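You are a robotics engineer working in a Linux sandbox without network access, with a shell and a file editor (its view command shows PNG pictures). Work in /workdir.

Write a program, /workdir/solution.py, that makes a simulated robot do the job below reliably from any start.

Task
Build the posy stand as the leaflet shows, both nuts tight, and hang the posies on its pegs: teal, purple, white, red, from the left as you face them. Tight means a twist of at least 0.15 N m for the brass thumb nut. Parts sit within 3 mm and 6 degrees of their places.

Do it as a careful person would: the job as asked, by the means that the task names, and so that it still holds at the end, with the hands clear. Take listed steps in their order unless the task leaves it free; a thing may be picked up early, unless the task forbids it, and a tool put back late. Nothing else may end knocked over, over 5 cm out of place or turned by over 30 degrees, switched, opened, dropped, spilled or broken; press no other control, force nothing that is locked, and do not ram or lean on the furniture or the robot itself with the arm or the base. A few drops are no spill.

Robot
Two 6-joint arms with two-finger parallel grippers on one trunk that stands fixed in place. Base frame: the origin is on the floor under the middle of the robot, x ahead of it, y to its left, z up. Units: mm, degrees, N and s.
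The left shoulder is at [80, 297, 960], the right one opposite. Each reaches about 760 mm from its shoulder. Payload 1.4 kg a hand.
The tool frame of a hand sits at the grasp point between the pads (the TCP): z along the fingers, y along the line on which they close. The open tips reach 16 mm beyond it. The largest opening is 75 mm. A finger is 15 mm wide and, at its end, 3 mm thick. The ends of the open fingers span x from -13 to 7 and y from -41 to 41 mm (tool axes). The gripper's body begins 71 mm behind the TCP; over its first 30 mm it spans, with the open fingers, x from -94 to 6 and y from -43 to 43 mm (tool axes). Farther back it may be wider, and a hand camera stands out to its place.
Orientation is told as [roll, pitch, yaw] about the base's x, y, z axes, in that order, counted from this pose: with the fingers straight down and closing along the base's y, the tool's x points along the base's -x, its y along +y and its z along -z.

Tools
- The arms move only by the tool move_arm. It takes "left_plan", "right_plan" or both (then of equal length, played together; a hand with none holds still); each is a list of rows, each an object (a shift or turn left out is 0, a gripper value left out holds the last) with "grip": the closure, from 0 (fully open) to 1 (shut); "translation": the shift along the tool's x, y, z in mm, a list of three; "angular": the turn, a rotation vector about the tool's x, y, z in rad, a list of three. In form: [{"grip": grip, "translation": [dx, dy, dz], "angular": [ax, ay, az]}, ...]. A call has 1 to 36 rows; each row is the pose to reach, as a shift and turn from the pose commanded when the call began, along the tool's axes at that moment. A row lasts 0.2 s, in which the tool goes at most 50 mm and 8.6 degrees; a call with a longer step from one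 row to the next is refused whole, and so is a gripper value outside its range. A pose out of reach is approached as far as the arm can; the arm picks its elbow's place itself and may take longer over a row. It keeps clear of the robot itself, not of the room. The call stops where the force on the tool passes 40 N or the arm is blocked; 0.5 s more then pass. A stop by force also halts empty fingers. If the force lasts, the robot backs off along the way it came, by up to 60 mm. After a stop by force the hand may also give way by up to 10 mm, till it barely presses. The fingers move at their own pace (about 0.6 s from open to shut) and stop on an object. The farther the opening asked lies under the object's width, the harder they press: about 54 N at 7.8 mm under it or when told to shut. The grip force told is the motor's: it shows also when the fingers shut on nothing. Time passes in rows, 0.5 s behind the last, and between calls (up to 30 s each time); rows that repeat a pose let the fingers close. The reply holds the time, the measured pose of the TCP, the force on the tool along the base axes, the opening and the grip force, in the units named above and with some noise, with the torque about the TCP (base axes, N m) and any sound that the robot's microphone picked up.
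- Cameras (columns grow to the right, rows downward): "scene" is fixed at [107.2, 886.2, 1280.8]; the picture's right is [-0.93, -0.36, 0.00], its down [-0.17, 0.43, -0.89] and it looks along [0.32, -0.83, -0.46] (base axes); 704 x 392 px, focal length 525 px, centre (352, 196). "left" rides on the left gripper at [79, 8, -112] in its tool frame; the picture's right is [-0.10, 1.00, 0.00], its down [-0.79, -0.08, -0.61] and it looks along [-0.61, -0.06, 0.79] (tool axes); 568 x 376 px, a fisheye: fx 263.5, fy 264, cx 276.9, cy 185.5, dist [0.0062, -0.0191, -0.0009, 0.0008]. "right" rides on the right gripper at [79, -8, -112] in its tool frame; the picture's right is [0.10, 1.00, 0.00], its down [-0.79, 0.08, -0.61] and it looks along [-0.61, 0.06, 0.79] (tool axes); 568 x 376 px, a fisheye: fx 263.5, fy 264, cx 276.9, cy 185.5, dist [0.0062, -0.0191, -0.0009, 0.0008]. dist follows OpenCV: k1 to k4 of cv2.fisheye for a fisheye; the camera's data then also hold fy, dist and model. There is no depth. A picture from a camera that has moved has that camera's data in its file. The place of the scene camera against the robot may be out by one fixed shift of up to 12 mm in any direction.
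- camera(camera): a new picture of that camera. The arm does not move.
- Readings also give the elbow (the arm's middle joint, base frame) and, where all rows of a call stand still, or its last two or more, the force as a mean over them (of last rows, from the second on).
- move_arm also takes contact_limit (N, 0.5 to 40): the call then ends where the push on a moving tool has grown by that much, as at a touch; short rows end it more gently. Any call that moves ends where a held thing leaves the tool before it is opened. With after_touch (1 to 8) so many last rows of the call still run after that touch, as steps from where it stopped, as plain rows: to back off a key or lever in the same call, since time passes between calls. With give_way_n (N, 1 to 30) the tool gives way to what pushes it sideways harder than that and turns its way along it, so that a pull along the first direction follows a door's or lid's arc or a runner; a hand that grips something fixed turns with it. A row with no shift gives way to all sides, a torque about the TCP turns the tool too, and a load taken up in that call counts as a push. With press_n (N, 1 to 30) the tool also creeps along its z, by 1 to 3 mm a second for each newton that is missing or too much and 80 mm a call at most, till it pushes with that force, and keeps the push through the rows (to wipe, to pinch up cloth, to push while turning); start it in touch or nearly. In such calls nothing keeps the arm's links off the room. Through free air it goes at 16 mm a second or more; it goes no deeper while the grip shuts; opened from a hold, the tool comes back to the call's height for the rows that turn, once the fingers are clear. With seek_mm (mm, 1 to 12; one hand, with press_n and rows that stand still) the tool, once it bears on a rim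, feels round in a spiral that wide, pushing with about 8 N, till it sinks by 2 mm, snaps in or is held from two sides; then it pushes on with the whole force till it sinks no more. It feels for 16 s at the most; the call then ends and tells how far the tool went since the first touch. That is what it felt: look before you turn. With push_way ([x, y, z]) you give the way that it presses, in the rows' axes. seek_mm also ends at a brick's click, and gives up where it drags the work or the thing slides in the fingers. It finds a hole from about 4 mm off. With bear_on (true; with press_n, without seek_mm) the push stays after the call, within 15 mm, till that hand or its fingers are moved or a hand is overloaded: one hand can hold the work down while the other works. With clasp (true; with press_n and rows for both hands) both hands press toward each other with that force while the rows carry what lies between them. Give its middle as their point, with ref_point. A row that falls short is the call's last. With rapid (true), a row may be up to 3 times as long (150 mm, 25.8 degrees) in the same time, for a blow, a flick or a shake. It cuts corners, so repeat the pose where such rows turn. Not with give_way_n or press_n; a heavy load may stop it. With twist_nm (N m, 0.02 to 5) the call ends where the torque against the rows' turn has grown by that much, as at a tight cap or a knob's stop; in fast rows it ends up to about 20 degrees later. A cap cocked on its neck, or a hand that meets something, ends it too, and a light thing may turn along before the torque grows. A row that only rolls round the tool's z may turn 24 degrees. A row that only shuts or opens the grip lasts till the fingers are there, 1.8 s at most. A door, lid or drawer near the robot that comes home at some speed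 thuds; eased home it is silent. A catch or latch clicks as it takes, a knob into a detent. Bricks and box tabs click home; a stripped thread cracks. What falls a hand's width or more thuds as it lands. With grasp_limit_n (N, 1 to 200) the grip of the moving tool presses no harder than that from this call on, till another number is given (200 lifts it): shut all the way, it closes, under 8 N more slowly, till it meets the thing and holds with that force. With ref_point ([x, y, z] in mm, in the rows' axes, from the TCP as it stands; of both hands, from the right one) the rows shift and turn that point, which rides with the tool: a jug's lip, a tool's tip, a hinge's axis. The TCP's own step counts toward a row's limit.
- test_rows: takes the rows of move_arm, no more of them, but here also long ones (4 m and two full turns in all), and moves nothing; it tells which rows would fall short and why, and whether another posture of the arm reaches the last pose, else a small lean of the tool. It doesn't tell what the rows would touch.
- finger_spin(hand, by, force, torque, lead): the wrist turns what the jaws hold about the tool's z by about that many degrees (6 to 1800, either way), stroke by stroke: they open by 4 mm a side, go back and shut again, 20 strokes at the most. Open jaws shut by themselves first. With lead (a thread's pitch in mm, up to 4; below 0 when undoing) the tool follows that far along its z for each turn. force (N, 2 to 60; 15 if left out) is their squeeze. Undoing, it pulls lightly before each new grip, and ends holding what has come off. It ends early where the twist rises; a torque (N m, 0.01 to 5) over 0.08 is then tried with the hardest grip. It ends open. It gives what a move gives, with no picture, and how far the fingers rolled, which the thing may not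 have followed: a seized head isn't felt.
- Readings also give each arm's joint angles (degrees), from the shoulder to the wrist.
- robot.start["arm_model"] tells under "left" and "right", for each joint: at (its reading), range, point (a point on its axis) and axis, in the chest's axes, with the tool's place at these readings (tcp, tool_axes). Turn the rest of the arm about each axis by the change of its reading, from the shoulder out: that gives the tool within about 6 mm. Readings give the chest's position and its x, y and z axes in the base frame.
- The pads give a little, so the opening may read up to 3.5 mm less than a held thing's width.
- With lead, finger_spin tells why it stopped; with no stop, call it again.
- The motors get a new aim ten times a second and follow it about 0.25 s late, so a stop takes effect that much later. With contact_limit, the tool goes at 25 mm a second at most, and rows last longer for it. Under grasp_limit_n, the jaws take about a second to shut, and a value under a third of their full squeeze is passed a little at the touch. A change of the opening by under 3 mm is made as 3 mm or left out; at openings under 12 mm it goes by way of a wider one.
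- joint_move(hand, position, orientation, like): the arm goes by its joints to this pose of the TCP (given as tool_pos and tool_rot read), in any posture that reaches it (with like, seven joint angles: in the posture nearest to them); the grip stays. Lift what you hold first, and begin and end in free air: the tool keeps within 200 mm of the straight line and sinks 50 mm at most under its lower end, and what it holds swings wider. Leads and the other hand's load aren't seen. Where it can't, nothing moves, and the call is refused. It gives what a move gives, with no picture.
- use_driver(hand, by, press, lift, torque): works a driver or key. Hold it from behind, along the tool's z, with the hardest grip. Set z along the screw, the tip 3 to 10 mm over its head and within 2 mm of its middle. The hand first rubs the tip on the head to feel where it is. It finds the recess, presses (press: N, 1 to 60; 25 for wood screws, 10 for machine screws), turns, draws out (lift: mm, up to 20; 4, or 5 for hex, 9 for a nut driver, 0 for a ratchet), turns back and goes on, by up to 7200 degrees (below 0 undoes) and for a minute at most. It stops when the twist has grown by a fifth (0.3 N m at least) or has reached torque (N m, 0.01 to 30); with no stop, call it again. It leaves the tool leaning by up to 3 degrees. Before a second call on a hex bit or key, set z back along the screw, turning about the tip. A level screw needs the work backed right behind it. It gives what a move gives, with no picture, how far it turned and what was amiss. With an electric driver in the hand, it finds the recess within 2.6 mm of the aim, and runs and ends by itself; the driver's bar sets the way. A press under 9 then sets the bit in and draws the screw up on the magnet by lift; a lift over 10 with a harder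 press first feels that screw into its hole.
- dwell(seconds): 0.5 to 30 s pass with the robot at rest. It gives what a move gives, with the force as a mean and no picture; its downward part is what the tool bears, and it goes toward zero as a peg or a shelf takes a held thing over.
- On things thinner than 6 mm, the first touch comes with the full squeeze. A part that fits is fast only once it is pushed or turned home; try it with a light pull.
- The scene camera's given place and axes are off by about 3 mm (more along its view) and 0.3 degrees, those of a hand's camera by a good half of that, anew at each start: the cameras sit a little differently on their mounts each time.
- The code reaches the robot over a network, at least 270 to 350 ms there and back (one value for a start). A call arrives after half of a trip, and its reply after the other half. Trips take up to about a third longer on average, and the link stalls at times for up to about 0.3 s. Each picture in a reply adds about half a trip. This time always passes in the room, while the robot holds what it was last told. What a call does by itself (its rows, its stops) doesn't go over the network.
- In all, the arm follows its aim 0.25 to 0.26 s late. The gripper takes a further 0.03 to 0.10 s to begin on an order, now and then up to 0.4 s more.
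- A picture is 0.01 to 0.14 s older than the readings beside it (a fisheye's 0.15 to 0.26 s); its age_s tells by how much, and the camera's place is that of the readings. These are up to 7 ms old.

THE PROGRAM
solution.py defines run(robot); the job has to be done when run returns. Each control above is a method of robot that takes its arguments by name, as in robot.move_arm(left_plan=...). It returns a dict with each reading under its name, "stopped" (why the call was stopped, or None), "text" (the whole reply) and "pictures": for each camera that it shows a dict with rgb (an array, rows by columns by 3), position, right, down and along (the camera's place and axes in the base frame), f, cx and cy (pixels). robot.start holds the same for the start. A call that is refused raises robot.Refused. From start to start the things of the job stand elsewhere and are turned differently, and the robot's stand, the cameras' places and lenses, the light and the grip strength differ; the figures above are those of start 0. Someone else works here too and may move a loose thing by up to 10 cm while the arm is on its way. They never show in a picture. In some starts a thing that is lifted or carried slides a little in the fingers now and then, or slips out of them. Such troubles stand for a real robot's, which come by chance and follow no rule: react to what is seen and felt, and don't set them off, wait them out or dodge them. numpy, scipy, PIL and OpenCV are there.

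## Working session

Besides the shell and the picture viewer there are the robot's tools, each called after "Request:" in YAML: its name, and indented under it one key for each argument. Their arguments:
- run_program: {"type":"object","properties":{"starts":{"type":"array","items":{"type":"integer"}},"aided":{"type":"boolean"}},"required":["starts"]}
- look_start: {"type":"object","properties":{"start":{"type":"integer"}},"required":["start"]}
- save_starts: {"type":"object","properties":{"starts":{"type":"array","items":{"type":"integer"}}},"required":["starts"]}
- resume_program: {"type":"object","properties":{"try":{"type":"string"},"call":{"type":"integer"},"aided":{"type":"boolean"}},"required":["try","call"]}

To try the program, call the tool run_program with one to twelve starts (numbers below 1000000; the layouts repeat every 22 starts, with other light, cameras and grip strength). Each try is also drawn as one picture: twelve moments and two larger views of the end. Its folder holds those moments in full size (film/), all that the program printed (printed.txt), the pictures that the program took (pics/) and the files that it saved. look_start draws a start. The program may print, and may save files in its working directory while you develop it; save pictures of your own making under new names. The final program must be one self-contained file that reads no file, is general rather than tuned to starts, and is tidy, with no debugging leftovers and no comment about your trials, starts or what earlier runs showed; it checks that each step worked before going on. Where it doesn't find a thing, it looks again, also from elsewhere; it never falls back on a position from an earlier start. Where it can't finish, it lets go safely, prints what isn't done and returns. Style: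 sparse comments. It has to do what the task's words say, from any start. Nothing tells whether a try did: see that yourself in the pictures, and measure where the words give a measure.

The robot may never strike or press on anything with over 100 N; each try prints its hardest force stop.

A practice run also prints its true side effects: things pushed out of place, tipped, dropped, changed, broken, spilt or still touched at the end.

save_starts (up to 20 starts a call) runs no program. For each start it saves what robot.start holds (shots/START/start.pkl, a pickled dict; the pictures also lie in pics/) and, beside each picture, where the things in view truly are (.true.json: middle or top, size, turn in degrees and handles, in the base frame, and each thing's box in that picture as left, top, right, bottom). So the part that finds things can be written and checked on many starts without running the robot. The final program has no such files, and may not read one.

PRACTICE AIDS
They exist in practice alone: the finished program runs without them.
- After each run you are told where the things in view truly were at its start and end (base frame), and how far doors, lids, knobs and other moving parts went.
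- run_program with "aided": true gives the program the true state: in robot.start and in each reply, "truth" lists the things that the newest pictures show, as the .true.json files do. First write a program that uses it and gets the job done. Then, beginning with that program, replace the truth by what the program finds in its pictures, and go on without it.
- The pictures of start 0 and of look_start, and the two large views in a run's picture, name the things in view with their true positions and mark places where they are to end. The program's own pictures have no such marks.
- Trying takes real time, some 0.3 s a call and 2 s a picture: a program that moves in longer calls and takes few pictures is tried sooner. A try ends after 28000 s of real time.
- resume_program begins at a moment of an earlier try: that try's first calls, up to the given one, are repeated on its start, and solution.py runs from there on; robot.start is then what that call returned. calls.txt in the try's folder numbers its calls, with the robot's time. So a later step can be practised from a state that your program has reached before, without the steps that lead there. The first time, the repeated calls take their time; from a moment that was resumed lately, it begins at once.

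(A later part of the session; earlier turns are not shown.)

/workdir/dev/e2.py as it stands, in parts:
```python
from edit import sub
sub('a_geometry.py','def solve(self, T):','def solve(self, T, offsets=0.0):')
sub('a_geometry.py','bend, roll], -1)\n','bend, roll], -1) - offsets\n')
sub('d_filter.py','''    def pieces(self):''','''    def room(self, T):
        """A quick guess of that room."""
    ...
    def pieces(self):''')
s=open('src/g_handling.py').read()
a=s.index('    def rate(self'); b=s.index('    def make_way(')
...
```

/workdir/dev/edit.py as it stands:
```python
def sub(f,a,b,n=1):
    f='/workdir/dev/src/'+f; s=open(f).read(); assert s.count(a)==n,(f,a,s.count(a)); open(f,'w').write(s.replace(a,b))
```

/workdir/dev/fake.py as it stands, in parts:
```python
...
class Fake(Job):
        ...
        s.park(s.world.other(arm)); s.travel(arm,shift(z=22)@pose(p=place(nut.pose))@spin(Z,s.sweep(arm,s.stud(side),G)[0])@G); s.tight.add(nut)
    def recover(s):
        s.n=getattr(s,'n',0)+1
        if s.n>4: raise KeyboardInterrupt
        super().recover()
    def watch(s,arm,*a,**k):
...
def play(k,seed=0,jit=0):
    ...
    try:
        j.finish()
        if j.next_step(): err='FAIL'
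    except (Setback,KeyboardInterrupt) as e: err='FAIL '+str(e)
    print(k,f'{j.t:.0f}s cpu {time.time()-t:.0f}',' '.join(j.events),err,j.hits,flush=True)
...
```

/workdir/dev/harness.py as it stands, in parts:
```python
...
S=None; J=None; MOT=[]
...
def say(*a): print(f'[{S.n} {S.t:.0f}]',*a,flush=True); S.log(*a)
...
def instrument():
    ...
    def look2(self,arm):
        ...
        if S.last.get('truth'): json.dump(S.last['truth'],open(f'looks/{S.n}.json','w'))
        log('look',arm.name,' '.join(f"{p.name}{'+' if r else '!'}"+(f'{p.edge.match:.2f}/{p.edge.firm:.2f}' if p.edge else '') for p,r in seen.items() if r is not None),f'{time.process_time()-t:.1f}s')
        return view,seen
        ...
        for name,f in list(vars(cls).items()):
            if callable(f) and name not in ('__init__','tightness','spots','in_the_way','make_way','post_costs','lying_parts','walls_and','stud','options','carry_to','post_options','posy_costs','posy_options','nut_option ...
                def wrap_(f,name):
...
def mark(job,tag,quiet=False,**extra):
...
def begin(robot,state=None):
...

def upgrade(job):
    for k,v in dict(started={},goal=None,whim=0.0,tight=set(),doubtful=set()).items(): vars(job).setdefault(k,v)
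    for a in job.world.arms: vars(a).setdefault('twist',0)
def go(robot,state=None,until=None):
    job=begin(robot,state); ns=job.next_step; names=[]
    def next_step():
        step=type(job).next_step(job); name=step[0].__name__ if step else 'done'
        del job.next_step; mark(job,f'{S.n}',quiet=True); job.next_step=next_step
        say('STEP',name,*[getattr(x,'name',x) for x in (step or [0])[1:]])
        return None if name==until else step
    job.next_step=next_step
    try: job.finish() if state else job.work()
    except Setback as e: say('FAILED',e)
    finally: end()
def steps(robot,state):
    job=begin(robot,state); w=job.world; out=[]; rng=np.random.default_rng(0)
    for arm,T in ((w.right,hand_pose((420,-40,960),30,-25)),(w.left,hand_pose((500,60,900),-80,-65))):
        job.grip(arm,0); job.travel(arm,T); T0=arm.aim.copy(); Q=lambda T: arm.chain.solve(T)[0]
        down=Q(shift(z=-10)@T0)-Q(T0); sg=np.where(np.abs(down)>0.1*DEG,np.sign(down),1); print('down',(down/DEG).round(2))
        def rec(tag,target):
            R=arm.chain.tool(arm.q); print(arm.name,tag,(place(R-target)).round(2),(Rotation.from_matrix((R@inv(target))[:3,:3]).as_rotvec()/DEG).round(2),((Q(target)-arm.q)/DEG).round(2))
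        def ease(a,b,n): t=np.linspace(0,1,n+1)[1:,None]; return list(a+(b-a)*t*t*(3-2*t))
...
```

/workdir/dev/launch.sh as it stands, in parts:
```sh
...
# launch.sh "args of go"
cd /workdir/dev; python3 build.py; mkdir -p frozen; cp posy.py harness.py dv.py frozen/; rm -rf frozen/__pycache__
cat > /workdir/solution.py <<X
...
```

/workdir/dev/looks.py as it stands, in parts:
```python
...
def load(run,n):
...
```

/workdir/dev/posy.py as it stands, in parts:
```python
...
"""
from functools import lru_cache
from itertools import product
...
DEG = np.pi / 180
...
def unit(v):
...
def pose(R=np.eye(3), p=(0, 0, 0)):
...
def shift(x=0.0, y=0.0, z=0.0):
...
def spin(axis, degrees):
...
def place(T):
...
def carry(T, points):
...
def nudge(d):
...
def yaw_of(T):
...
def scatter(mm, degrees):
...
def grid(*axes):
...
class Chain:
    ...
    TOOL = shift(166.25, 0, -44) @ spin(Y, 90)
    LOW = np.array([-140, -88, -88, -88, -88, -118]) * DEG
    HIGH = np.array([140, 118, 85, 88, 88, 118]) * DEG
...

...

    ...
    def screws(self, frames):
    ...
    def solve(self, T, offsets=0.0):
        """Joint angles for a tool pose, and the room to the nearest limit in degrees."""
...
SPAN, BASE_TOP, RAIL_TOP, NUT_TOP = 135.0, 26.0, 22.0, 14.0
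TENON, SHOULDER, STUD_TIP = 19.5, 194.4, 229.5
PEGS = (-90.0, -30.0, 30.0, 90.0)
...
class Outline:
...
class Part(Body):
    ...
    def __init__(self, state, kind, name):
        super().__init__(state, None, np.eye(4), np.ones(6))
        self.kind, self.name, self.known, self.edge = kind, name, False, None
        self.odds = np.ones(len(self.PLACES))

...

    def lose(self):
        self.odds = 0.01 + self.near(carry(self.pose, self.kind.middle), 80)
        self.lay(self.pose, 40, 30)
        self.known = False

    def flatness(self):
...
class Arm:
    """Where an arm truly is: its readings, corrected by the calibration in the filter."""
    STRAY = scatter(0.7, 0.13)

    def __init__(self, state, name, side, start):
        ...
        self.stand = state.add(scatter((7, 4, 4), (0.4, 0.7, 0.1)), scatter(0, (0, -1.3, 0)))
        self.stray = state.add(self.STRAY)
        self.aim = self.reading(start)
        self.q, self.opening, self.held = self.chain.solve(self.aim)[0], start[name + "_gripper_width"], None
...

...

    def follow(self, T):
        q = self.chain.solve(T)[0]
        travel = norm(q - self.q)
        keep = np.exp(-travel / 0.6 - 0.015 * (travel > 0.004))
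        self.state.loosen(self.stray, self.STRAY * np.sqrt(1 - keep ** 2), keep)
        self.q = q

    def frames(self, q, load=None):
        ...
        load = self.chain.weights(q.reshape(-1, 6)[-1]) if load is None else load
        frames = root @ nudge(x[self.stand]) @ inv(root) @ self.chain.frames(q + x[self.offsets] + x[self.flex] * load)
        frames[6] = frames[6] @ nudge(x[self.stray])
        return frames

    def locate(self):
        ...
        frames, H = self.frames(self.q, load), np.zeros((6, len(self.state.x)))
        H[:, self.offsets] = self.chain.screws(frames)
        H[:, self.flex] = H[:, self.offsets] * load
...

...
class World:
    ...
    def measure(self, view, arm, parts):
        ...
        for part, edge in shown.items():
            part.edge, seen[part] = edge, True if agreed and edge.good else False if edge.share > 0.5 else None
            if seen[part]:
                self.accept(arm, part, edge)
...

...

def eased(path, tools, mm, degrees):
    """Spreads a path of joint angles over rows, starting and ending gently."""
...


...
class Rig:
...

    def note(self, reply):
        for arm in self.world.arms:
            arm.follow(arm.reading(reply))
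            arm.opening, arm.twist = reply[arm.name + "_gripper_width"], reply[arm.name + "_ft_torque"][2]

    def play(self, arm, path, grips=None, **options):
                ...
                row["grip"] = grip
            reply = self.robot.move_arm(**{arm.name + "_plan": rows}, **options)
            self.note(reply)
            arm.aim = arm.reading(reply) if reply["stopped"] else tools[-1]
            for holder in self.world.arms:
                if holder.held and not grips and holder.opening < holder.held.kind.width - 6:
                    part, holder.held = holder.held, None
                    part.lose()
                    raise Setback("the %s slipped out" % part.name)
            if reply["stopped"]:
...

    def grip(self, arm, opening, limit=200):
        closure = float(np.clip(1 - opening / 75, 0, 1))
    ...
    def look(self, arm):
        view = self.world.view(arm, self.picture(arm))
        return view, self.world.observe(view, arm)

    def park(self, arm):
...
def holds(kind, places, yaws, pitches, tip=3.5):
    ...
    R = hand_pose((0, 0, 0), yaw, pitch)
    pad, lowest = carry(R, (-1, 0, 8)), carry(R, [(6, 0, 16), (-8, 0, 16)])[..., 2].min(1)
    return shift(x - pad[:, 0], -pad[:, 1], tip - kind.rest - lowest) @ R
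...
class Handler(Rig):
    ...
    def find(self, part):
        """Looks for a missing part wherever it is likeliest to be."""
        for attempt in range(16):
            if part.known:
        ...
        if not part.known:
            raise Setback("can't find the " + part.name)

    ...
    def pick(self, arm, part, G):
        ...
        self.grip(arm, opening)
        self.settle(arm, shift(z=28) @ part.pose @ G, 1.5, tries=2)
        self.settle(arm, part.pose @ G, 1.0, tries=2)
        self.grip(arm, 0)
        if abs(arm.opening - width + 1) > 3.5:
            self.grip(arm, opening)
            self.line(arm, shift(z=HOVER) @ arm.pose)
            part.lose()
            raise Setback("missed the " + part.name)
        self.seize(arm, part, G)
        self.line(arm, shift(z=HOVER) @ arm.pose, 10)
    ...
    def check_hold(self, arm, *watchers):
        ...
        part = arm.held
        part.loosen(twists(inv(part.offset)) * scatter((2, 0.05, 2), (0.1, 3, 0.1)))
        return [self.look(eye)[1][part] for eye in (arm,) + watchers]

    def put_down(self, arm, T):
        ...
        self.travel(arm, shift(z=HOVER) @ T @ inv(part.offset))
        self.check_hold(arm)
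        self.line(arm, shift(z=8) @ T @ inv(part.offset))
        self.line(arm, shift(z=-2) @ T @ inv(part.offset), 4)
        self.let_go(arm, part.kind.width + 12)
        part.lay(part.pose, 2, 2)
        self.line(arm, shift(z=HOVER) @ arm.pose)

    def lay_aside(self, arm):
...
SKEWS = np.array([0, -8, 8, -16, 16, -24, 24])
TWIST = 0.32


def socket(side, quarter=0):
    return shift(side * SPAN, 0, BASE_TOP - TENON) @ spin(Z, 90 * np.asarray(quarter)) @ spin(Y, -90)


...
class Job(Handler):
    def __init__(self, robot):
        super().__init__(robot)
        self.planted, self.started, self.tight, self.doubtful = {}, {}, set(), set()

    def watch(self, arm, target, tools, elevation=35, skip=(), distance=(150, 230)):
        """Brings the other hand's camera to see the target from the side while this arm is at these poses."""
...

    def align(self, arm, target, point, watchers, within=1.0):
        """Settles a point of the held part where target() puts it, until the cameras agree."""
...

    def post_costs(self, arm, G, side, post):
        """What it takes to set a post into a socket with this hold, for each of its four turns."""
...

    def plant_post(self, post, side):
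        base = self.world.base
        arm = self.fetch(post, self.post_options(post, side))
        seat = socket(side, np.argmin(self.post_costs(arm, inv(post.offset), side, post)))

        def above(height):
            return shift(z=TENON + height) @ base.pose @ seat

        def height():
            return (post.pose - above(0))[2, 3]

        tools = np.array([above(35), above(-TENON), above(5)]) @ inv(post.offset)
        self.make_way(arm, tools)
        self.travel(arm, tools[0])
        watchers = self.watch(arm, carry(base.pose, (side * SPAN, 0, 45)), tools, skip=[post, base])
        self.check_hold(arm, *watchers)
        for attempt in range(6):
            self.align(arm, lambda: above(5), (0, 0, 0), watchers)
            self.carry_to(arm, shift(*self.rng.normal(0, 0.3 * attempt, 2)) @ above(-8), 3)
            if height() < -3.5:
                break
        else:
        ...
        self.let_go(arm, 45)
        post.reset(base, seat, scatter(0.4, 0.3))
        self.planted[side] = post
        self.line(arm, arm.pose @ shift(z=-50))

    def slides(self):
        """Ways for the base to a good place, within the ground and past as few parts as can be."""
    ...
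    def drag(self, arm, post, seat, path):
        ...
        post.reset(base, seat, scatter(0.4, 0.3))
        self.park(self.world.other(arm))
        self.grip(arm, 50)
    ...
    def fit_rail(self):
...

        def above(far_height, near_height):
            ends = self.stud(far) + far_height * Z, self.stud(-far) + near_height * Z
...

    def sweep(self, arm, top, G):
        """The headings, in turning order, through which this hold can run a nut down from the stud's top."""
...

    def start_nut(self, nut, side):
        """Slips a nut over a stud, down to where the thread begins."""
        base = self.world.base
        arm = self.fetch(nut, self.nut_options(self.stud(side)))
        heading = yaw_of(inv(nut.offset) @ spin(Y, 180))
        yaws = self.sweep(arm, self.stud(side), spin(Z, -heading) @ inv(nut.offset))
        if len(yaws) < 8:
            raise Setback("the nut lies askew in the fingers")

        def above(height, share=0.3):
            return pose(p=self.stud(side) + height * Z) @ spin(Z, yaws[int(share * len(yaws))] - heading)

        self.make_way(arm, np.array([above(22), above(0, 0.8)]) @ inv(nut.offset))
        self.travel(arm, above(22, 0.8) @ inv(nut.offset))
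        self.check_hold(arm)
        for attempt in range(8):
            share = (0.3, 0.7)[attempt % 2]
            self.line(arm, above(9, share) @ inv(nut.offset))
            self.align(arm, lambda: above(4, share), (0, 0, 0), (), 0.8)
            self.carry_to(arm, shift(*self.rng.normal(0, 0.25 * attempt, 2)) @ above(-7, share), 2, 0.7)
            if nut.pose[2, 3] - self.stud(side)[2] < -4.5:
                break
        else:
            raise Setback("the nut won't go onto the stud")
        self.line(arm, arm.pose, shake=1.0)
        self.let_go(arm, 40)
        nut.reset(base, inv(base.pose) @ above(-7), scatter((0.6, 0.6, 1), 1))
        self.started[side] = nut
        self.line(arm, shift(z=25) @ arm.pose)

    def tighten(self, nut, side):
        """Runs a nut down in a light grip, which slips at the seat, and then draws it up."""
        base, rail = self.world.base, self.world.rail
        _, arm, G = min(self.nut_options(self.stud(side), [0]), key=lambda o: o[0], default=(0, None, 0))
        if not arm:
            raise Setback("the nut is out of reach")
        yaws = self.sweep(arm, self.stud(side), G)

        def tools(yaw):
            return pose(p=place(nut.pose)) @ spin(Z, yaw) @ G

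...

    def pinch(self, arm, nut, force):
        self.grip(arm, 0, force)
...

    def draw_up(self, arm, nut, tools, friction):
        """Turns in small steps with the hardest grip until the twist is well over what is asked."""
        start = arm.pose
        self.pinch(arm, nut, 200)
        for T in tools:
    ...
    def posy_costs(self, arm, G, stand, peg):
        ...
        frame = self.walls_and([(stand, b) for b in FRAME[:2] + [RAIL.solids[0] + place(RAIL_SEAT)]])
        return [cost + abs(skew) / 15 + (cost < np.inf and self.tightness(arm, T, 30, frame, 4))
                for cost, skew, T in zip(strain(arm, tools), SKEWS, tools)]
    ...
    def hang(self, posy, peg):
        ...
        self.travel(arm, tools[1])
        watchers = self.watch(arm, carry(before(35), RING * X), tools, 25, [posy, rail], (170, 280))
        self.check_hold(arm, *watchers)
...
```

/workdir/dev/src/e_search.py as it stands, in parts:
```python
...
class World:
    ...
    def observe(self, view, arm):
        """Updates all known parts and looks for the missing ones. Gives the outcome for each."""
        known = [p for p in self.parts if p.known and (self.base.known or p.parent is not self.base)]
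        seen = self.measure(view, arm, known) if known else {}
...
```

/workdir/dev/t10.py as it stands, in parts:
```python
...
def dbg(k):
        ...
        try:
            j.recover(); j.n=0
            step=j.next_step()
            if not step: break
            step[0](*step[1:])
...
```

```bash
cd /workdir/dev; cp -r src src_029; cat > e1.py <<'E'
from edit import sub
sub('a_geometry.py','from functools import lru_cache','from contextlib import contextmanager\nfrom functools import lru_cache')
sub('a_geometry.py','LOW = np.array([-140, -88, -88, -88, -88, -118]) * DEG','LOW = np.array([-140, -88, -64, -88, -88, -118]) * DEG')
# backlash
sub('d_filter.py','''    STRAY = scatter(0.7, 0.13)
''','''    STRAY, BACKLASH = scatter(0.7, 0.13), np.array([0.07, 0.015, 0.015, 0.03, 0.06, 0.06]) * DEG
''')
sub('d_filter.py','''        self.stray = state.add(self.STRAY)
''','''        self.stray, self.backlash = state.add(self.STRAY), state.add(self.BACKLASH)
''')
sub('d_filter.py','''    def follow(self, T):
        q = self.chain.solve(T)[0]
        travel = norm(q - self.q)
        keep = np.exp(-travel / 0.6 - 0.015 * (travel > 0.004))
        self.state.loosen(self.stray, self.STRAY * np.sqrt(1 - keep ** 2), keep)
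        self.q = q
''','''    def follow(self, T, driven):
        q = self.chain.solve(T)[0]
        if driven:
            for block, deviation, keep in ((self.stray, self.STRAY, np.exp(-norm(q - self.q) / 0.6 - 0.015)),
                                           (self.backlash, self.BACKLASH, 0.5)):
                self.state.loosen(block, deviation * np.sqrt(1 - keep ** 2), keep)
        self.q = q
''')
sub('d_filter.py','''        frames = root @ nudge(x[self.stand]) @ inv(root) @ self.chain.frames(q + x[self.offsets] + x[self.flex] * load)
''','''        angles = q + x[self.offsets] + x[self.backlash] + x[self.flex] * load
        frames = root @ nudge(x[self.stand]) @ inv(root) @ self.chain.frames(angles)
''')
sub('d_filter.py','H[:, self.offsets] = self.chain.screws(frames)','H[:, self.offsets] = H[:, self.backlash] = self.chain.screws(frames)')
sub('d_filter.py','''        self.kind, self.name, self.known, self.edge = kind, name, False, None
''','''        self.kind, self.name, self.known, self.fallen, self.misses = kind, name, False, False, 0
''')
sub('d_filter.py','''    def lose(self):
        self.odds = 0.01 + self.near(carry(self.pose, self.kind.middle), 80)
        self.lay(self.pose, 40, 30)
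        self.known = False
''','''    def lose(self, fallen=False):
        self.odds = 0.01 + self.near(carry(self.pose, self.kind.middle), 80)
        self.lay(self.pose, 40, 30)
        self.known, self.fallen, self.misses = False, fallen or self.fallen, 0
''')
sub('e_search.py','''            part.edge, seen[part] = edge, True if agreed and edge.good else False if edge.share > 0.5 else None
''','''            part.edge = edge
            seen[part] = True if agreed and edge.good else False if edge.share > 0.5 else None
''')
sub('f_motion.py','''    def note(self, reply):
        for arm in self.world.arms:
            arm.follow(arm.reading(reply))
''','''    def note(self, reply, driven):
        for arm in self.world.arms:
            arm.follow(arm.reading(reply), arm is driven)
''')
sub('f_motion.py','''            reply = self.robot.move_arm(**{arm.name + "_plan": rows}, **options)
            self.note(reply)
''','''            try:
                reply = self.robot.move_arm(**{arm.name + "_plan": rows}, **options)
            except self.robot.Refused as refusal:
                raise Setback(refusal)
            self.note(reply, None if grips else arm)
''')
sub('f_motion.py','''                    part.lose()
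                    raise Setback("the %s slipped''','''                    part.lose(fallen=True)
                    raise Setback("the %s slipped''')
sub('f_motion.py','''        view = self.world.view(arm, self.picture(arm))
        return view, self.world.observe(view, arm)
''','''        view, base = self.world.view(arm, self.picture(arm)), self.world.base
        seen = self.world.observe(view, arm)
        base.misses = {True: 0, False: base.misses + 1, None: base.misses}[seen.get(base)]
        if base.misses > 3:
            base.lose()
            raise Setback("the base isn't where it was")
        return view, seen
''')
sub('f_motion.py','''    def grip(self, arm, opening, limit=200):''','''    @contextmanager
    def close_work(self, arm):
        """After a setback in here, the hand backs out straight to where it began."""
        start = arm.pose
        try:
            yield
        except Setback:
            if not arm.held:
                self.grip(arm, 45)
            self.line(arm, start, 6)
            raise

    def grip(self, arm, opening, limit=200):''')
sub('f_motion.py','''def eased(''','''class DeadEnd(Exception):
    """The job can't be finished."""


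def eased(''')
sub('g_handling.py','carry(R, (-1, 0, 8))','carry(R, (-2, 0, 12))')
sub('g_handling.py','for attempt in range(16):','for _ in range(30):')
sub('g_handling.py','''raise Setback("can't find the " + part.name)''','''raise DeadEnd("can't find the " + part.name)''')
sub('g_handling.py','''        self.settle(arm, shift(z=28) @ part.pose @ G, 1.5, tries=2)
        self.settle(arm, part.pose @ G, 1.0, tries=2)
        self.grip(arm, 0)
        if abs(arm.opening - width + 1) > 3.5:
            self.grip(arm, opening)
            self.line(arm, shift(z=HOVER) @ arm.pose)
            part.lose()
            raise Setback("missed the " + part.name)
''','''        with self.close_work(arm):
            self.settle(arm, shift(z=28) @ part.pose @ G, 1.5, tries=2)
            self.settle(arm, part.pose @ G, 1.0, tries=2)
            self.grip(arm, 0)
            if abs(arm.opening - width + 1) > 3.5:
                part.lose(fallen=True)
                raise Setback("missed the " + part.name)
''')
sub('g_handling.py','''        part.loosen(twists(inv(part.offset)) * scatter((2, 0.05, 2), (0.1, 3, 0.1)))
        return [self.look(eye)[1][part] for eye in (arm,) + watchers]
''','''        for width in (1, 2.5):
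            part.loosen(width * twists(inv(part.offset)) * scatter((2, 0.05, 2), (0.1, 3, 0.1)))
            if self.sees(part, arm, *watchers):
                return True
        return False

    def sees(self, part, *eyes):
        return any([self.look(eye)[1].get(part) for eye in eyes])
''')
sub('g_handling.py','''        self.check_hold(arm)
        self.line(arm, shift(z=8) @ T @ inv(part.offset))
        self.line(arm, shift(z=-2) @ T @ inv(part.offset), 4)
        self.let_go(arm, part.kind.width + 12)
        part.lay(part.pose, 2, 2)
        self.line(arm, shift(z=HOVER) @ arm.pose)
''','''        sure = self.check_hold(arm)
        with self.close_work(arm):
            self.line(arm, shift(z=8) @ T @ inv(part.offset))
            self.line(arm, shift(z=-2) @ T @ inv(part.offset), 4)
        self.let_go(arm, part.kind.width + 12)
        part.lay(part.pose, 2, 2)
        part.fallen = False
        if not sure:
            part.lose(fallen=True)
        self.line(arm, shift(z=HOVER) @ arm.pose)
''')
E
python3 e1.py; python3 - <<'E'
f='/workdir/dev/src/h_job.py'; s=open(f).read()
def between(a,b,new):
    global s
    i=s.index(a); j=s.index(b,i) if b else len(s); s=s[:i]+new+s[j:]
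between('TWIST = 0.32','\n\ndef socket','''TWIST = 0.32
PLAY = {POST: scatter(0.3, 0.45), RAIL: scatter((1.5, 1.5, 0.3), (1, 0.1, 0.4)), NUT: scatter((0.3, 0.3, 0.8), 1),
        POSY: twists(shift(RING)) * scatter((1, 1, 4), (12, 4, 2))}
''')
between('        self.planted, self.started, self.tight, self.doubtful','    def watch','''        self.planted, self.started, self.tight, self.complete = {}, {}, set(), False

''')
between('    def align(','    def post_costs','''    def align(self, arm, target, point, watchers, within):
        """Settles a point of the held part where target() puts it, until the cameras agree."""
        part = arm.held
        for _ in range(3):
            self.settle(arm, target() @ inv(part.offset), within, carry(part.offset, point), 2)
            seen = self.sees(part, arm, *watchers) or self.check_hold(arm, *watchers)
            if seen and norm((carry(target(), point) - carry(part.pose, point))[:2]) < 1.3 * within:
                return

    def carry_to(self, arm, T, mm=5.0, press=0.0, shake=1.0):
        """Moves the held part straight to T, pressing down if it meets something."""
        self.line(arm, T @ inv(arm.held.offset), mm, (carry(T, arm.held.kind.middle), -press * Z), shake)

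    def unsettle(self, share=1.0):
        """Allows for a touch having shifted the base, or what sits on it within its play."""
        world = self.world
        world.base.loosen(share * scatter((0.7, 0.7, 0), (0, 0, 0.3)))
        for part in world.posts + [world.rail]:
            if part.parent is world.base:
                part.reset(world.base, part.local, PLAY[part.kind])

    def insert(self, arm, above, point, watchers, within=1.0, press=0.0):
        """Lowers the held part until it enters; above(h) is its pose with that point h over the entry."""
        part = arm.held
        self.unsettle()
        self.check_hold(arm, *watchers)
        for attempt in range(12):
            aside = pose(p=carry(spin(Z, 137.5 * attempt), 0.65 * np.sqrt(max(attempt - 1, 0)) * X))
            self.align(arm, lambda: aside @ above(4.5), point, watchers, within)
            self.carry_to(arm, aside @ above(-8), 3, press)
            self.check_hold(arm, *watchers)
            if (carry(part.pose, point) - carry(above(0), point))[2] < -4:
                return
            self.carry_to(arm, aside @ above(7), shake=0)
            self.unsettle()
            self.sees(part, arm, *watchers)
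        raise Setback("the %s won't go into its place" % part.name)

    def press_home(self, arm, seat, watchers):
        part = arm.held
        for press, allowed in ((1, 1.5), (2, 1.5), (4, 2), (4, 2.5)):
            self.carry_to(arm, seat(), 4, press)
            self.check_hold(arm, *watchers)
            if (carry(part.pose, part.kind.cloud) - carry(seat(), part.kind.cloud))[:, 2].mean() < allowed:
                return self.line(arm, arm.pose, shake=1.0)
        raise Setback("the %s sticks on its way home" % part.name)

    def mount(self, arm, parent, local, opening):
        """Lets go of the held part at its place on the stand."""
        part = arm.held
        self.let_go(arm, opening)
        part.reset(parent, local, PLAY[part.kind])

    def expect(self, arm, *parts):
        """Makes sure that fitted parts are in their places, looking from elsewhere if need be."""
        unseen = set(parts)
        if arm:
            unseen -= {p for p, seen in self.look(arm)[1].items() if seen}
        for part in parts:
            for attempt in range(5):
                if part in unseen:
                    self.unsettle(3 * attempt)
                    seen = self.inspect(carry(part.pose, part.kind.middle), lambda v: self.rng.random(len(v)) - v[:, 0],
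                                        (170, 300), [part, self.world.rail])
                    unseen -= {p for p in seen if seen[p]}
            if part in unseen:
                part.lose(fallen=True)
                raise Setback("the %s isn't in its place" % part.name)

''')
between('    def plant_post','    def slides','''    def plant_post(self, post, side):
        base = self.world.base
        arm = self.fetch(post, self.post_options(post, side))
        seat = socket(side, np.argmin(self.post_costs(arm, inv(post.offset), side, post)))

        def above(height):
            return shift(z=TENON + height) @ base.pose @ seat

        tools = np.array([above(35), above(-TENON), above(5)]) @ inv(post.offset)
        self.make_way(arm, tools)
        self.travel(arm, tools[0])
        with self.close_work(arm):
            watchers = self.watch(arm, carry(base.pose, (side * SPAN, 0, 45)), tools, skip=[post, base])
            self.insert(arm, above, (0, 0, 0), watchers)
            self.press_home(arm, lambda: above(-TENON), watchers)
        self.mount(arm, base, seat, 45)
        self.planted[side] = post
        self.line(arm, arm.pose @ shift(z=-50))
        self.expect(arm, post)

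''')
between('        post.reset(base, seat, scatter(0.4, 0.3))\n        self.park','        self.park(self.world.other','        post.reset(base, seat, PLAY[POST])\n')
between('        def above(far_height, near_height):','    def sweep','''        def above(side, height, other_height):
            end = self.stud(side) + height * Z
            along = unit(end - self.stud(-side) - other_height * Z) * side
            across = unit(np.cross(Z, along))
            return pose(np.c_[along, across, np.cross(along, across)], end - side * SPAN * along)

        tools = np.array([above(far, 25, 25), above(far, -35, -35), above(far, 0, 8)]) @ inv(rail.offset)
        self.make_way(arm, tools)
        self.travel(arm, tools[0])
        with self.close_work(arm):
            watchers = self.watch(arm, self.stud(far), tools, 15, [rail, self.planted[far]])
            self.insert(arm, lambda h: above(far, h, max(h + 10, 6)), far * SPAN * X, watchers)
            watchers = self.watch(arm, self.stud(-far), tools, 35, [rail, self.planted[-far]]) or watchers
            self.insert(arm, lambda h: above(-far, h, min(h - 6, -9)), -far * SPAN * X, watchers)
            self.press_home(arm, lambda: base.pose @ RAIL_SEAT, watchers)
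        self.mount(arm, base, RAIL_SEAT, 42)
        self.line(arm, shift(z=10) @ arm.pose @ shift(z=-40))
        self.expect(arm, rail)

''')
between('    def start_nut','    def pinch','''    def start_nut(self, nut, side):
        """Slips a nut over a stud, down to where the thread begins."""
        post = self.planted[side]
        arm = self.fetch(nut, self.nut_options(self.stud(side)))
        heading = yaw_of(inv(nut.offset) @ spin(Y, 180))
        yaws = self.sweep(arm, self.stud(side), spin(Z, -heading) @ inv(nut.offset))
        if len(yaws) < 8:
            raise Setback("the nut lies askew in the fingers")

        def above(height):
            return pose(p=self.stud(side) + height * Z) @ spin(Z, np.median(yaws) - heading)

        tools = np.array([above(22), above(0)]) @ inv(nut.offset)
        self.make_way(arm, tools)
        self.travel(arm, tools[0])
        with self.close_work(arm):
            watchers = self.watch(arm, self.stud(side), tools, 10, [post, self.world.rail])
            self.insert(arm, above, (0, 0, 0), watchers, 0.8, 0.5)
            self.line(arm, arm.pose, shake=1.0)
        self.mount(arm, post, shift(STUD_TIP - 7) @ spin(Y, 90), 40)
        self.started[side] = nut
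        self.line(arm, shift(z=25) @ arm.pose)
        self.expect(arm, nut)

    def tighten(self, nut, side):
        """Runs a nut down in a light grip, which slips at the seat, and then draws it up."""
        _, arm, G = min(self.nut_options(self.stud(side), [0]), key=lambda o: o[0], default=(0, None, 0))
        if not arm:
            raise DeadEnd("the nut is out of reach")
        yaws = self.sweep(arm, self.stud(side), G)

        def tools(yaw, lift=0):
            return shift(z=lift) @ pose(p=place(nut.pose)) @ spin(Z, yaw) @ G

        def height():
            return nut.offset[0, 3] - SHOULDER - RAIL_TOP

        def swing_back(lift, looking):
            """Looks from both ends of the stroke fix the nut's place."""
            if looking:
                self.unsettle(2)
                nut.reset(nut.parent, shift(nut.offset[0, 3]) @ spin(Y, 90), PLAY[NUT])
                self.look(arm)
            self.curve(arm, tools(yaws[::-1], lift), 24, 7.5, shake=1.0)
            if looking:
                self.look(arm)
            if norm(place(arm.pose - tools(yaws[0]))) > 1.8:
                self.settle(arm, tools(yaws[0]), 1.5, tries=2)

        self.park(self.world.other(arm))
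        self.grip(arm, 40)
        self.travel(arm, tools(yaws[-1], 25))
        with self.close_work(arm):
            swing_back(15, True)
            twists = []
            for stroke in range(int(3600 / np.ptp(yaws))):
                self.pinch(arm, 20)
                self.curve(arm, tools(yaws), 20, 7, (place(nut.pose), -1.0 * Z * (height() > 4.5)))
                twists.append(arm.twist)
                friction = min(np.median(twists), 0.12)
                bound = twists[-1] > friction + 0.1
                nut.local = shift(-np.clip(height(), 0, np.ptp(yaws) / 360)) @ nut.local
                self.grip(arm, 40)
                swing_back(0, bound or stroke % 3 == 2)
                if (height() < 1.5 if bound else height() < 0.2 and stroke % 3 == 2) and \\
                        self.draw_up(arm, tools(yaws[0] - np.arange(8, 65, 7)), friction):
                    break
            else:
                raise Setback("the nut doesn't get tight")
        self.tight.add(nut)
        self.line(arm, shift(z=25) @ arm.pose)
        self.unsettle(6)
        self.expect(arm, nut)

''')
s=s.replace('def pinch(self, arm, nut, force)','def pinch(self, arm, force)').replace('def draw_up(self, arm, nut, tools, friction)','def draw_up(self, arm, tools, friction)').replace('self.pinch(arm, nut, 200)','self.pinch(arm, 200)')
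s=s.replace('abs(skew) / 15','abs(skew) / 6')
between('        watchers = self.watch(arm, carry(before(35)',None,'''        with self.close_work(arm):
            watchers = self.watch(arm, carry(before(35), RING * X), tools, 25, [posy, rail], (170, 280))
            self.check_hold(arm, *watchers)
            self.align(arm, lambda: before(30), RING * X, watchers, 2.0)
            self.carry_to(arm, before(0), 5)
            self.settle(arm, before(0, 1) @ inv(posy.offset), 1.2, carry(posy.offset, RING * X), 2)
        self.mount(arm, rail, hook(peg), 30)
        self.line(arm, before(55, 1) @ inv(before(0, 1)) @ arm.pose)
        self.expect(arm, posy)

    def loose(self, parts):
        return [p for p in parts if not p.rides_on(self.world.base)]

    def review(self):
        """Looks over all that is fitted."""
        self.expect(None, *[p for p in self.world.parts if p.rides_on(self.world.base)])

    def final_check(self):
        self.review()
        self.complete = True

    def next_step(self):
        """The first step of the leaflet that isn't done yet, with its arguments."""
        world, base = self.world, self.world.base
        self.planted, self.started = ({side: p for side, p in fitted.items() if not self.loose([p])}
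                                      for fitted in (self.planted, self.started))
        self.tight &= set(self.started.values())
        for side in sorted((-1, 1), key=lambda s: carry(base.pose, s * SPAN * X)[1]):
            if side not in self.planted:
                return self.plant_post, min(self.loose(world.posts), key=lambda p: p.pose[0, 3]), side
        if self.loose([world.rail]):
            return (self.bring_base,) if awkwardness(base.pose) > 1.3 else (self.fit_rail,)
        for side in (1, -1):
            if side not in self.started:
                return self.start_nut, min(self.loose(world.nuts), key=lambda p: p.pose[1, 3]), side
            if self.started[side] not in self.tight:
                return self.tighten, self.started[side], side
        for posy, peg in zip(world.posies, PEGS):
            if self.loose([posy]):
                return self.hang, posy, peg
        return (self.final_check,)

    def empty_hands(self):
        for arm in self.world.arms:
            if arm.held:
                self.lay_aside(arm)

    def work(self):
        """Takes step after step; after a setback it first empties the hands and takes stock."""
        for setbacks in range(25):
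            try:
                self.empty_hands()
                if self.ground is None:
                    self.survey()
                self.find(self.world.base)
                self.review()
                while not self.complete:
                    for part in self.world.parts:
                        self.find(part)
                    step, *arguments = self.next_step()
                    step(*arguments)
                return
            except Setback as setback:
                print("Setback:", setback)
                self.goal, self.reserved, self.whim = None, [], min(self.whim + 0.15, 1)
        raise DeadEnd("too many setbacks")

    def withdraw(self):
        for action in [self.empty_hands] * 2 + [partial(self.park, arm) for arm in self.world.arms] * 2:
            with suppress(Setback):
                action()

    def unfinished(self):
        world = self.world
        return (["the %s isn't on the stand" % p.name for p in self.loose(world.parts[1:])]
                + ["a nut isn't tight" for nut in world.nuts if nut not in self.tight])


def run(robot):
    job = Job(robot)
    try:
        job.work()
        print("The stand is built and the posies hang on it.")
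    except DeadEnd as reason:
        print("Stopped: %s. Not done: %s." % (reason, "; ".join(job.unfinished()) or "the final check"))
    finally:
        job.withdraw()
''')
open(f,'w').write(s)
E
sed -i 's/^from contextlib import contextmanager/from contextlib import contextmanager, suppress/; s/^from functools import lru_cache/from functools import lru_cache, partial/' src/a_geometry.py; python3 build.py; python3 -m pyflakes posy.py
```

```text
python3.13: No module named pyflakes
```

```bash
cd /workdir/dev; python3 - <<'E'
from edit import sub
sub('e_search.py','(self.base.known or p.parent is not self.base)','(self.base.known or not p.rides_on(self.base))')
s=open('harness.py').read()
s=s.replace("if p.edge else ''","if getattr(p,'edge',0) else ''")
i=s.index('def upgrade'); 
s=s[:i]+'''def upgrade(job):
    for k,v in dict(complete=False).items(): vars(job).setdefault(k,v)
    for a in job.world.arms:
        if not hasattr(a,'backlash'): a.backlash=a.state.add(a.BACKLASH)
    for p in job.world.parts:
        for k,v in dict(fallen=False,misses=0).items(): vars(p).setdefault(k,v)
class Until(Exception): pass
def go(robot,state=None,until=None):
    job=begin(robot,state); ns=job.next_step; names=[]
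    def next_step():
        step=type(job).next_step(job); name=step[0].__name__
        del job.next_step; mark(job,f'{S.n}',quiet=True); job.next_step=next_step
        say('STEP',name,*[getattr(x,'name',x) for x in step[1:]])
        if name==until: raise Until
        return step
    job.next_step=next_step
    try: job.work(); say('DONE'); job.withdraw()
    except DeadEnd as e: say('FAILED',e,job.unfinished()); job.withdraw()
    except Until: pass
    finally: end()
'''
s=s.replace("'finish','recover')","'work','empty_hands','sees','unsettle','unfinished','withdraw','mount','let_go','plan')")
open('harness.py','w').write(s)
s=open('fake.py').read()
s=s.replace("s.play(","s.play(").replace('''    def recover(s):
        s.n=getattr(s,'n',0)+1
        if s.n>4: raise KeyboardInterrupt
        super().recover()''','''    def empty_hands(s):
        s.n=getattr(s,'n',0)+1
        if s.n>4: raise KeyboardInterrupt
        super().empty_hands()''').replace('''        j.finish()
        if j.next_step(): err='FAIL'
    except (Setback,KeyboardInterrupt)''','''        j.work()
    except (Setback,DeadEnd,KeyboardInterrupt)''')
open('fake.py','w').write(s)
s=open('t10.py').read()
s=s.replace('j.recover()','j.empty_hands()').replace('if not step: break','if j.complete: break')
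open('t10.py','w').write(s)
E
export OMP_NUM_THREADS=1 OPENBLAS_NUM_THREADS=1; python3 build.py; time python3 t10.py "range(22)" 0 2>&1 | cut -c1-330
```

```text
Still running in the background as job /tmp/bash_jobs.1000/257757b1ed1e (pid 5531).
```

```bash
cat /tmp/bash_jobs.1000/257757b1ed1e/stdout /tmp/bash_jobs.1000/257757b1ed1e/stderr
```

```text
1 922s cpu 83 Lpost Lpost Lpost Rnut Rdrag31 Lrail Rnut Rturn136 Lnut Lturn152 Rteal Rteal Rpurple Rwhite Rred Lred [('pick nut', 'right', -2.4)]
0 1044s cpu 90 Lpost Lpost Lpost Lpost Lrail Lwhite Ldrag31 Lrail Rnut Rturn136 Lnut Lturn152 Rteal Lteal Rpurple Rwhite Rred Lred []
2 1056s cpu 81 Lpost Rpost Lpost Lpost Lrail Rdrag18 Ldrag14 Lrail Rnut Rturn136 Lnut Lturn152 Rteal Rteal Rpurple Rwhite Rred Lred []
3 952s cpu 83 Lpost Lpost Lpost Lrail Rwhite Ldrag31 Lrail Rnut Rturn136 Lnut Lturn152 Rteal Rteal Rpurple Rwhite Rred Rred []
5 784s cpu 46 Lpost Lpost Lpost Lrail Rnut Rturn136 Lnut Lturn144 Rteal Rteal Rpurple Rwhite Rred Rred []
4 946s cpu 65 Lpost Lpost Lpost Lpost Lrail Rdrag31 Lrail Rnut Rturn136 Lnut Lturn152 Rteal Rteal Rpurple Rwhite Rred Lred []
6 can't get at the red ['bring_base', 'make_ready', 'plan'] ['Lpost', 'Lrail', 'Rwhite']
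   red [ 663. -139.  751.] base [614.  98. 740.   0.  -0. -98.] [(np.float64(inf), 'left')]
6 can't get at the red ['bring_base', 'make_ready', 'plan'] ['Lpost', 'Lrail', 'Rwhite']
   red [ 663. -139.  751.] base [614.  98. 740.   0.  -0. -98.] [(np.float64(inf), 'left')]
6 306s cpu 21 Lpost Lpost Lpost Lpost Lrail Rwhite []
7 994s cpu 55 Lpost Lpost Lpost Lpost Lrail Rred Ldrag17 Rdrag15 Lrail Rnut Lturn104 Lnut Lturn160 Rteal Rteal Rpurple Rwhite Lred []
8 1121s cpu 73 Lpost Lpost Lpost Lrail Rdrag14 Rdrag8 Ldrag8 Rdrag4 Lrail Rnut Rturn136 Lnut Lturn160 Rteal Lteal Rpurple Rwhite Rred Lred [('pick purple', 'right', -0.9)]
9 848s cpu 42 Lpost Lpost Rred Ldrag31 Lrail Rnut Rturn136 Lnut Lturn152 Rteal Rteal Rpurple Rwhite Rwhite Lred []
11 945s cpu 57 Lpost Lpost Lpost Lpost Lrail Ldrag31 Lrail Rnut Rturn120 Lnut Lturn160 Rteal Rteal Rpurple Rwhite Rwhite Rred Rred []
10 1104s cpu 80 Lpost Lpost Lpost Lpost Lrail Lnut Lnut Ldrag17 Rdrag15 Lrail Rnut Rturn128 Lnut Lturn160 Rteal Lteal Rpurple Rwhite Rred Rred []
13 941s cpu 57 Lpost Lpost Lpost Lpost Lrail Ldrag31 Lrail Lnut Lturn112 Lnut Lturn152 Rteal Rteal Rpurple Lwhite Rred Rred []
12 972s cpu 92 Lpost Lpost Lpost Lpost Rwhite Lnut Ldrag31 Lrail Rnut Rturn136 Lnut Lturn160 Rteal Lteal Rpurple Rwhite Rred Lred []
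14 1092s cpu 74 Lpost Lpost Lpost Lpost Lrail Rdrag18 Ldrag12 Ldrag3 Lrail Lnut Rturn136 Lnut Lnut Lturn152 Rteal Lteal Rpurple Rwhite Rred Lred []
15 1127s cpu 75 Lpost Lpost Lpost Lpost Lrail Ldrag16 Rdrag10 Rdrag7 Lrail Rnut Rturn128 Lnut Lturn160 Rteal Lteal Rpurple Rwhite Rred Lred []
16 977s cpu 85 Lpost Lpost Lpost Lpost Lrail Rdrag31 Lrail Rnut Rturn136 Lnut Lturn152 Rteal Rteal Rpurple Rwhite Rred Lred [('pick rail', 'right', -2.0)]
17 1098s cpu 105 Lpost Lpost Lpost Lpost Lrail Rwhite Lnut Ldrag18 Rdrag14 Lrail Rnut Rturn136 Lnut Lturn152 Rteal Rteal Rpurple Rwhite Rred Rred []
18 993s cpu 80 Lpost Lpost Lpost Lpost Lrail Ldrag31 Lrail Rnut Rturn128 Lnut Lturn152 Rteal Lteal Rpurple Rwhite Rwhite Rred Lred []
19 981s cpu 75 Lpost Lpost Lpost Lpost Lrail Rdrag31 Lrail Rnut Rturn136 Lnut Lturn152 Rteal Lteal Rpurple Rwhite Rred Lred []
20 890s cpu 71 Lpost Lpost Lpost Lrail Ldrag31 Lrail Rnut Rturn136 Lnut Lturn152 Rteal Rteal Rpurple Rwhite Rred Lred []
21 929s cpu 56 Lpost Lpost Lpost Lrail Rdrag31 Lrail Rnut Rturn124 Lnut Lturn152 Rteal Lteal Rpurple Rwhite Rwhite Rred Rred []

real	13m51.251s
user	25m28.335s
sys	0m17.486s
```

```bash
cd /workdir/dev; export OMP_NUM_THREADS=1 OPENBLAS_NUM_THREADS=1; cat > t11.py <<'E'
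from fake import *
np.set_printoptions(linewidth=220,suppress=True,precision=1)
for k in range(22):
    j=Fake(k); w=j.world
    for p in w.parts[1:]:
        obs=j.obstacles(None,[p]); G=any_holds(p.kind)[1]; res=[]
        for arm in w.arms:
            T=raised(p.pose@G,(0,20,HOVER)); room=arm.room(T).min(-1)
            for i in np.argsort(-room)[:30]:
                if room[i]>-5:
                    q,r=arm.joints(T[i]); c=j.clearance(arm,q,p.kind.width+9,None,obs,True).min(); res.append((min(room[i],3*c),arm.name,round(room[i],1),round(c,1)))
        b=max(res)
        if b[0]<13: print(k,p.name,place(p.pose),round(yaw_of(p.pose)),b[1:])
E
python3 t11.py
```

```text
1 nut [184. -80. 740.] 0 ('right', np.float64(44.8), np.float64(-1.9))
6 red [ 663. -139.  751.] 27 ('right', np.float64(0.3), np.float64(5.5))
12 nut [191.  56. 740.] 0 ('left', np.float64(44.3), np.float64(2.8))
17 rail [557.   30.8 740. ] -94 ('right', np.float64(13.0), np.float64(5.5))
```

View /workdir/view/f6.png

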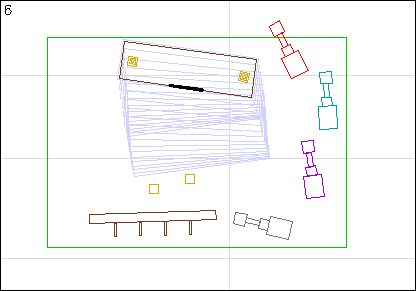

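```bash
cd /workdir/dev; export OMP_NUM_THREADS=1 OPENBLAS_NUM_THREADS=1; cat > t12.py <<'E'
from fake import *
np.set_printoptions(linewidth=220,suppress=True,precision=1)
j=Fake(6); w=j.world; p=w.posies[3]; arm=w.right; obs=j.obstacles(None,[p])
for x in (24,14):
  for pitch in (-30,-38,-42,-46):
    G=holds(POSY,[x],[0],[pitch])[0]; T=raised(p.pose@G,(0,20,45)); q,r=arm.joints(T); print(x,pitch,r,np.degrees(q[0]),j.clearance(arm,q,21,None,obs,True))
j=Fake(1); w=j.world; p=min(w.nuts,key=lambda n:n.pose[0,3]); obs=j.obstacles(None,[p])
for arm in w.arms:
  res=[]
  for yaw in range(0,360,10):
    for pitch in (41,30,15,0,-12,-25,-38):
      G=holds(NUT,[0],[yaw],[pitch])[0]; T=raised(p.pose@G,(0,20,45)); q,r=arm.joints(T)
      if r.min()>3: res.append((j.clearance(arm,q,32,None,obs,True).min().round(1),yaw,pitch,r.min().round()))
  print(arm.name,[tuple(map(float,r)) for r in sorted(res)[::-1][:6]])
E
python3 t12.py; python3 - <<'E'
import json
for k in (1,12):
    T=json.load(open(f'/workdir/shots/{k}/pics/000_scene.true.json'))
    print([ (t['name'],t.get('centre',t.get('top')),t.get('size')) for t in (T if isinstance(T,list) else T['things'])][:30])
E
```

```text
24 -30 [-9. -9. -9.] [ 14.4  86.2 -76.2  49.7   6.6 -10.8] [ 4.3 23.3 46.7]
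24 -38 [2.  1.5 0.3] [ 13.9  77.7 -56.   30.    8.3 -10.2] [ 5.5 25.5 28. ]
24 -42 [9.6 9.3 8.3] [ 13.6  71.7 -41.7  17.7   9.2  -9.8] [ 5.5 25.5 50.5]
24 -46 [16.8 16.7 15.9] [ 13.4  68.2 -32.2   7.7  10.   -9.4] [ 5.5 25.3 47.6]
14 -30 [-9. -9. -9.] [ 14.2  86.1 -76.2  49.8   6.7 -11. ] [ 4.8 24.1 47.9]
14 -38 [6.8 6.3 5.1] [ 13.6  72.9 -46.1  25.    8.5 -10.4] [ 5.5 25.5 50.5]
14 -42 [14.5 14.1 13.1] [ 13.4  68.5 -35.1  14.4   9.3 -10. ] [ 5.5 25.5 50.5]
14 -46 [21.7 21.5 20.7] [ 13.1  65.6 -26.8   4.9  10.2  -9.5] [ 4.5 20.8 44. ]
left [(0.6, 10.0, 41.0, 17.0), (-0.3, 50.0, 41.0, 14.0), (-0.9, 30.0, 41.0, 40.0), (-2.4, 40.0, 41.0, 27.0), (-2.7, 50.0, 30.0, 11.0), (-3.5, 20.0, 41.0, 30.0)]
right [(3.9, 310.0, 41.0, 36.0), (2.1, 300.0, 41.0, 28.0), (2.1, 60.0, 41.0, 5.0), (0.8, 330.0, 41.0, 42.0), (0.6, 10.0, 41.0, 17.0), (-0.3, 50.0, 41.0, 6.0)]
[('stand base', [490.0, -48.0, 753.0], [320.0, 90.0, 26.0]), ('square post', [444.0, 153.0, 751.0], [22.0, 22.0, 229.0]), ('square post', [541.0, 263.0, 751.0], [22.0, 22.0, 229.0]), ('peg rail', [315.0, -35.0, 751.0], [304.0, 56.0, 22.0]), ('teal posy', [469.0, -340.0, 751.0], [48.0, 22.0, 138.0]), ('purple posy', [292.0, -374.0, 751.0], [48.0, 22.0, 138.0]), ('white posy', [288.0, -268.0, 751.0], [48.0, 22.0, 138.0]), ('red posy', [508.0, -263.0, 751.0], [48.0, 22.0, 138.0]), ('brass thumb nut', [252.0, -126.0, 747.0], [24.0, 24.0, 14.0]), ('brass thumb nut', [184.0, -80.0, 747.0], [24.0, 24.0, 14.0])]
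[('stand base', [470.0, 95.0, 753.0], [320.0, 90.0, 26.0]), ('square post', [528.0, 312.0, 751.0], [22.0, 22.0, 229.0]), ('square post', [517.0, 411.0, 751.0], [22.0, 22.0, 229.0]), ('peg rail', [317.0, 127.0, 751.0], [304.0, 56.0, 22.0]), ('teal posy', [479.0, -207.0, 751.0], [48.0, 22.0, 138.0]), ('purple posy', [242.0, -205.0, 751.0], [48.0, 22.0, 138.0]), ('white posy', [299.0, -81.0, 751.0], [48.0, 22.0, 138.0]), ('red posy', [458.0, -115.0, 751.0], [48.0, 22.0, 138.0]), ('brass thumb nut', [236.0, 8.0, 747.0], [24.0, 24.0, 14.0]), ('brass thumb nut', [191.0, 56.0, 747.0], [24.0, 24.0, 14.0])]
```

Request:
look_start:
  start: 1

```text
t: 0.0
left_tool_pos: [269.0, 52.1, 964.1]
left_tool_rot: [0.2, -0.2, 0.0]
left_contact_force: [0.1, 0.0, -0.5]
left_ft_torque: [0.02, 0.0, -0.01]
left_gripper_width: 75.0
left_grasp_force: 0.1
left_joint angles: [44.5, 18.1, 0.0, 87.2, 74.8, 90.3, 44.6]
left_elbow: [133.2, 229.0, 1210.9]
right_tool_pos: [318.5, -231.6, 985.0]
right_tool_rot: [0.1, 0.4, -0.1]
right_contact_force: [-0.6, -0.9, 0.6]
right_ft_torque: [0.01, 0.01, 0.02]
right_gripper_width: 75.0
right_grasp_force: 0.2
right_joint angles: [12.6, 8.6, 0.0, 94.3, 77.4, 89.8, 12.7]
right_elbow: [117.9, -287.0, 1220.9]
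chest position: [0.0, -0.0, 960.0]
chest axes: [[1.0, 0.0, 0.0], [0.0, 1.0, 0.0], [0.0, 0.0, 1.0]]
pictures: runs/033_start1/pics/000_scene.png, runs/033_start1/pics/000_right.png, runs/033_start1/pics/000_left.png
```

View /workdir/runs/033_start1/pics/000_scene.png

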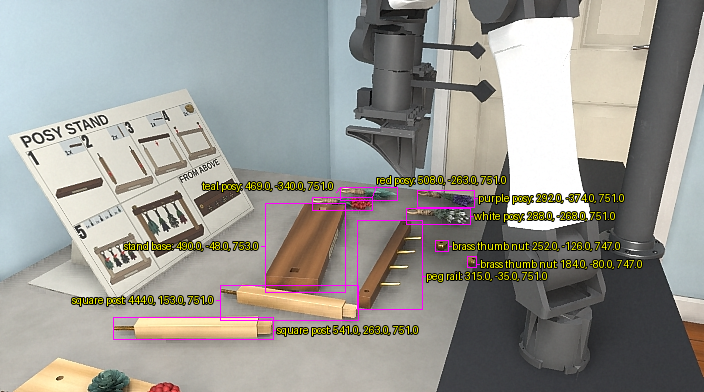

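View /workdir/runs/033_start1/pics/000_left.png

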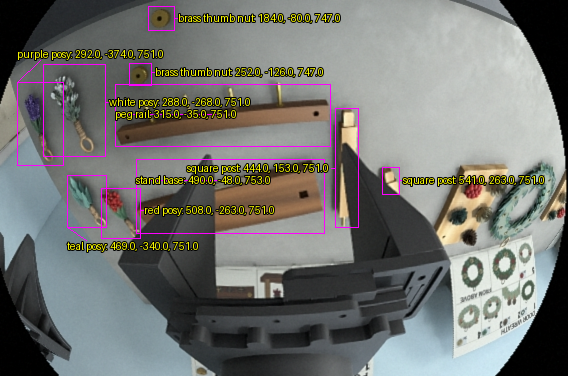

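```bash
cd /workdir/dev; export OMP_NUM_THREADS=1 OPENBLAS_NUM_THREADS=1; cat > t13.py <<'E'
from fake import *
ims=[]
for k,cam in ((1,'left'),(1,'scene'),(12,'left'),(12,'right'),(5,'scene'),(9,'scene')):
    S=pickle.load(open(f'/workdir/shots/{k}/start.pkl','rb')); pic=S['pictures'][cam]; C=inv(camera_pose(pic))
    im=cv2.resize(np.uint8(255*(pic['rgb'][:,:,::-1]/255.)**0.6),None,fx=1.3,fy=1.3)
    def pr(P):
        p=carry(C,P)
        if cam=='scene': return p[:,:2]/p[:,2:]*pic['f']+[pic['cx'],pic['cy']]
        return View(pic).project(p)
    for (x,z),col in (((160,890),(0,0,255)),((160,740),(0,255,0)),((130,740),(255,255,0)),((140,890),(255,0,255))):
        for u in pr(grid([x],np.arange(-500,500,25),[z])): cv2.circle(im,tuple(np.int32(u*1.3)),1,col,-1)
    print(k,cam,np.round(pic['position']))
    ims.append(cv2.resize(im,(900,540)))
sheet(ims,2,'/workdir/view/a.png')
E
python3 t13.py
```

```text
1 left [ 189.   60. 1076.]
1 scene [  98.  806. 1213.]
12 left [ 220.  156. 1135.]
12 right [ 245.  -91. 1075.]
5 scene [ 199. -853. 1209.]
9 scene [ 124. 1263. 1298.]
```

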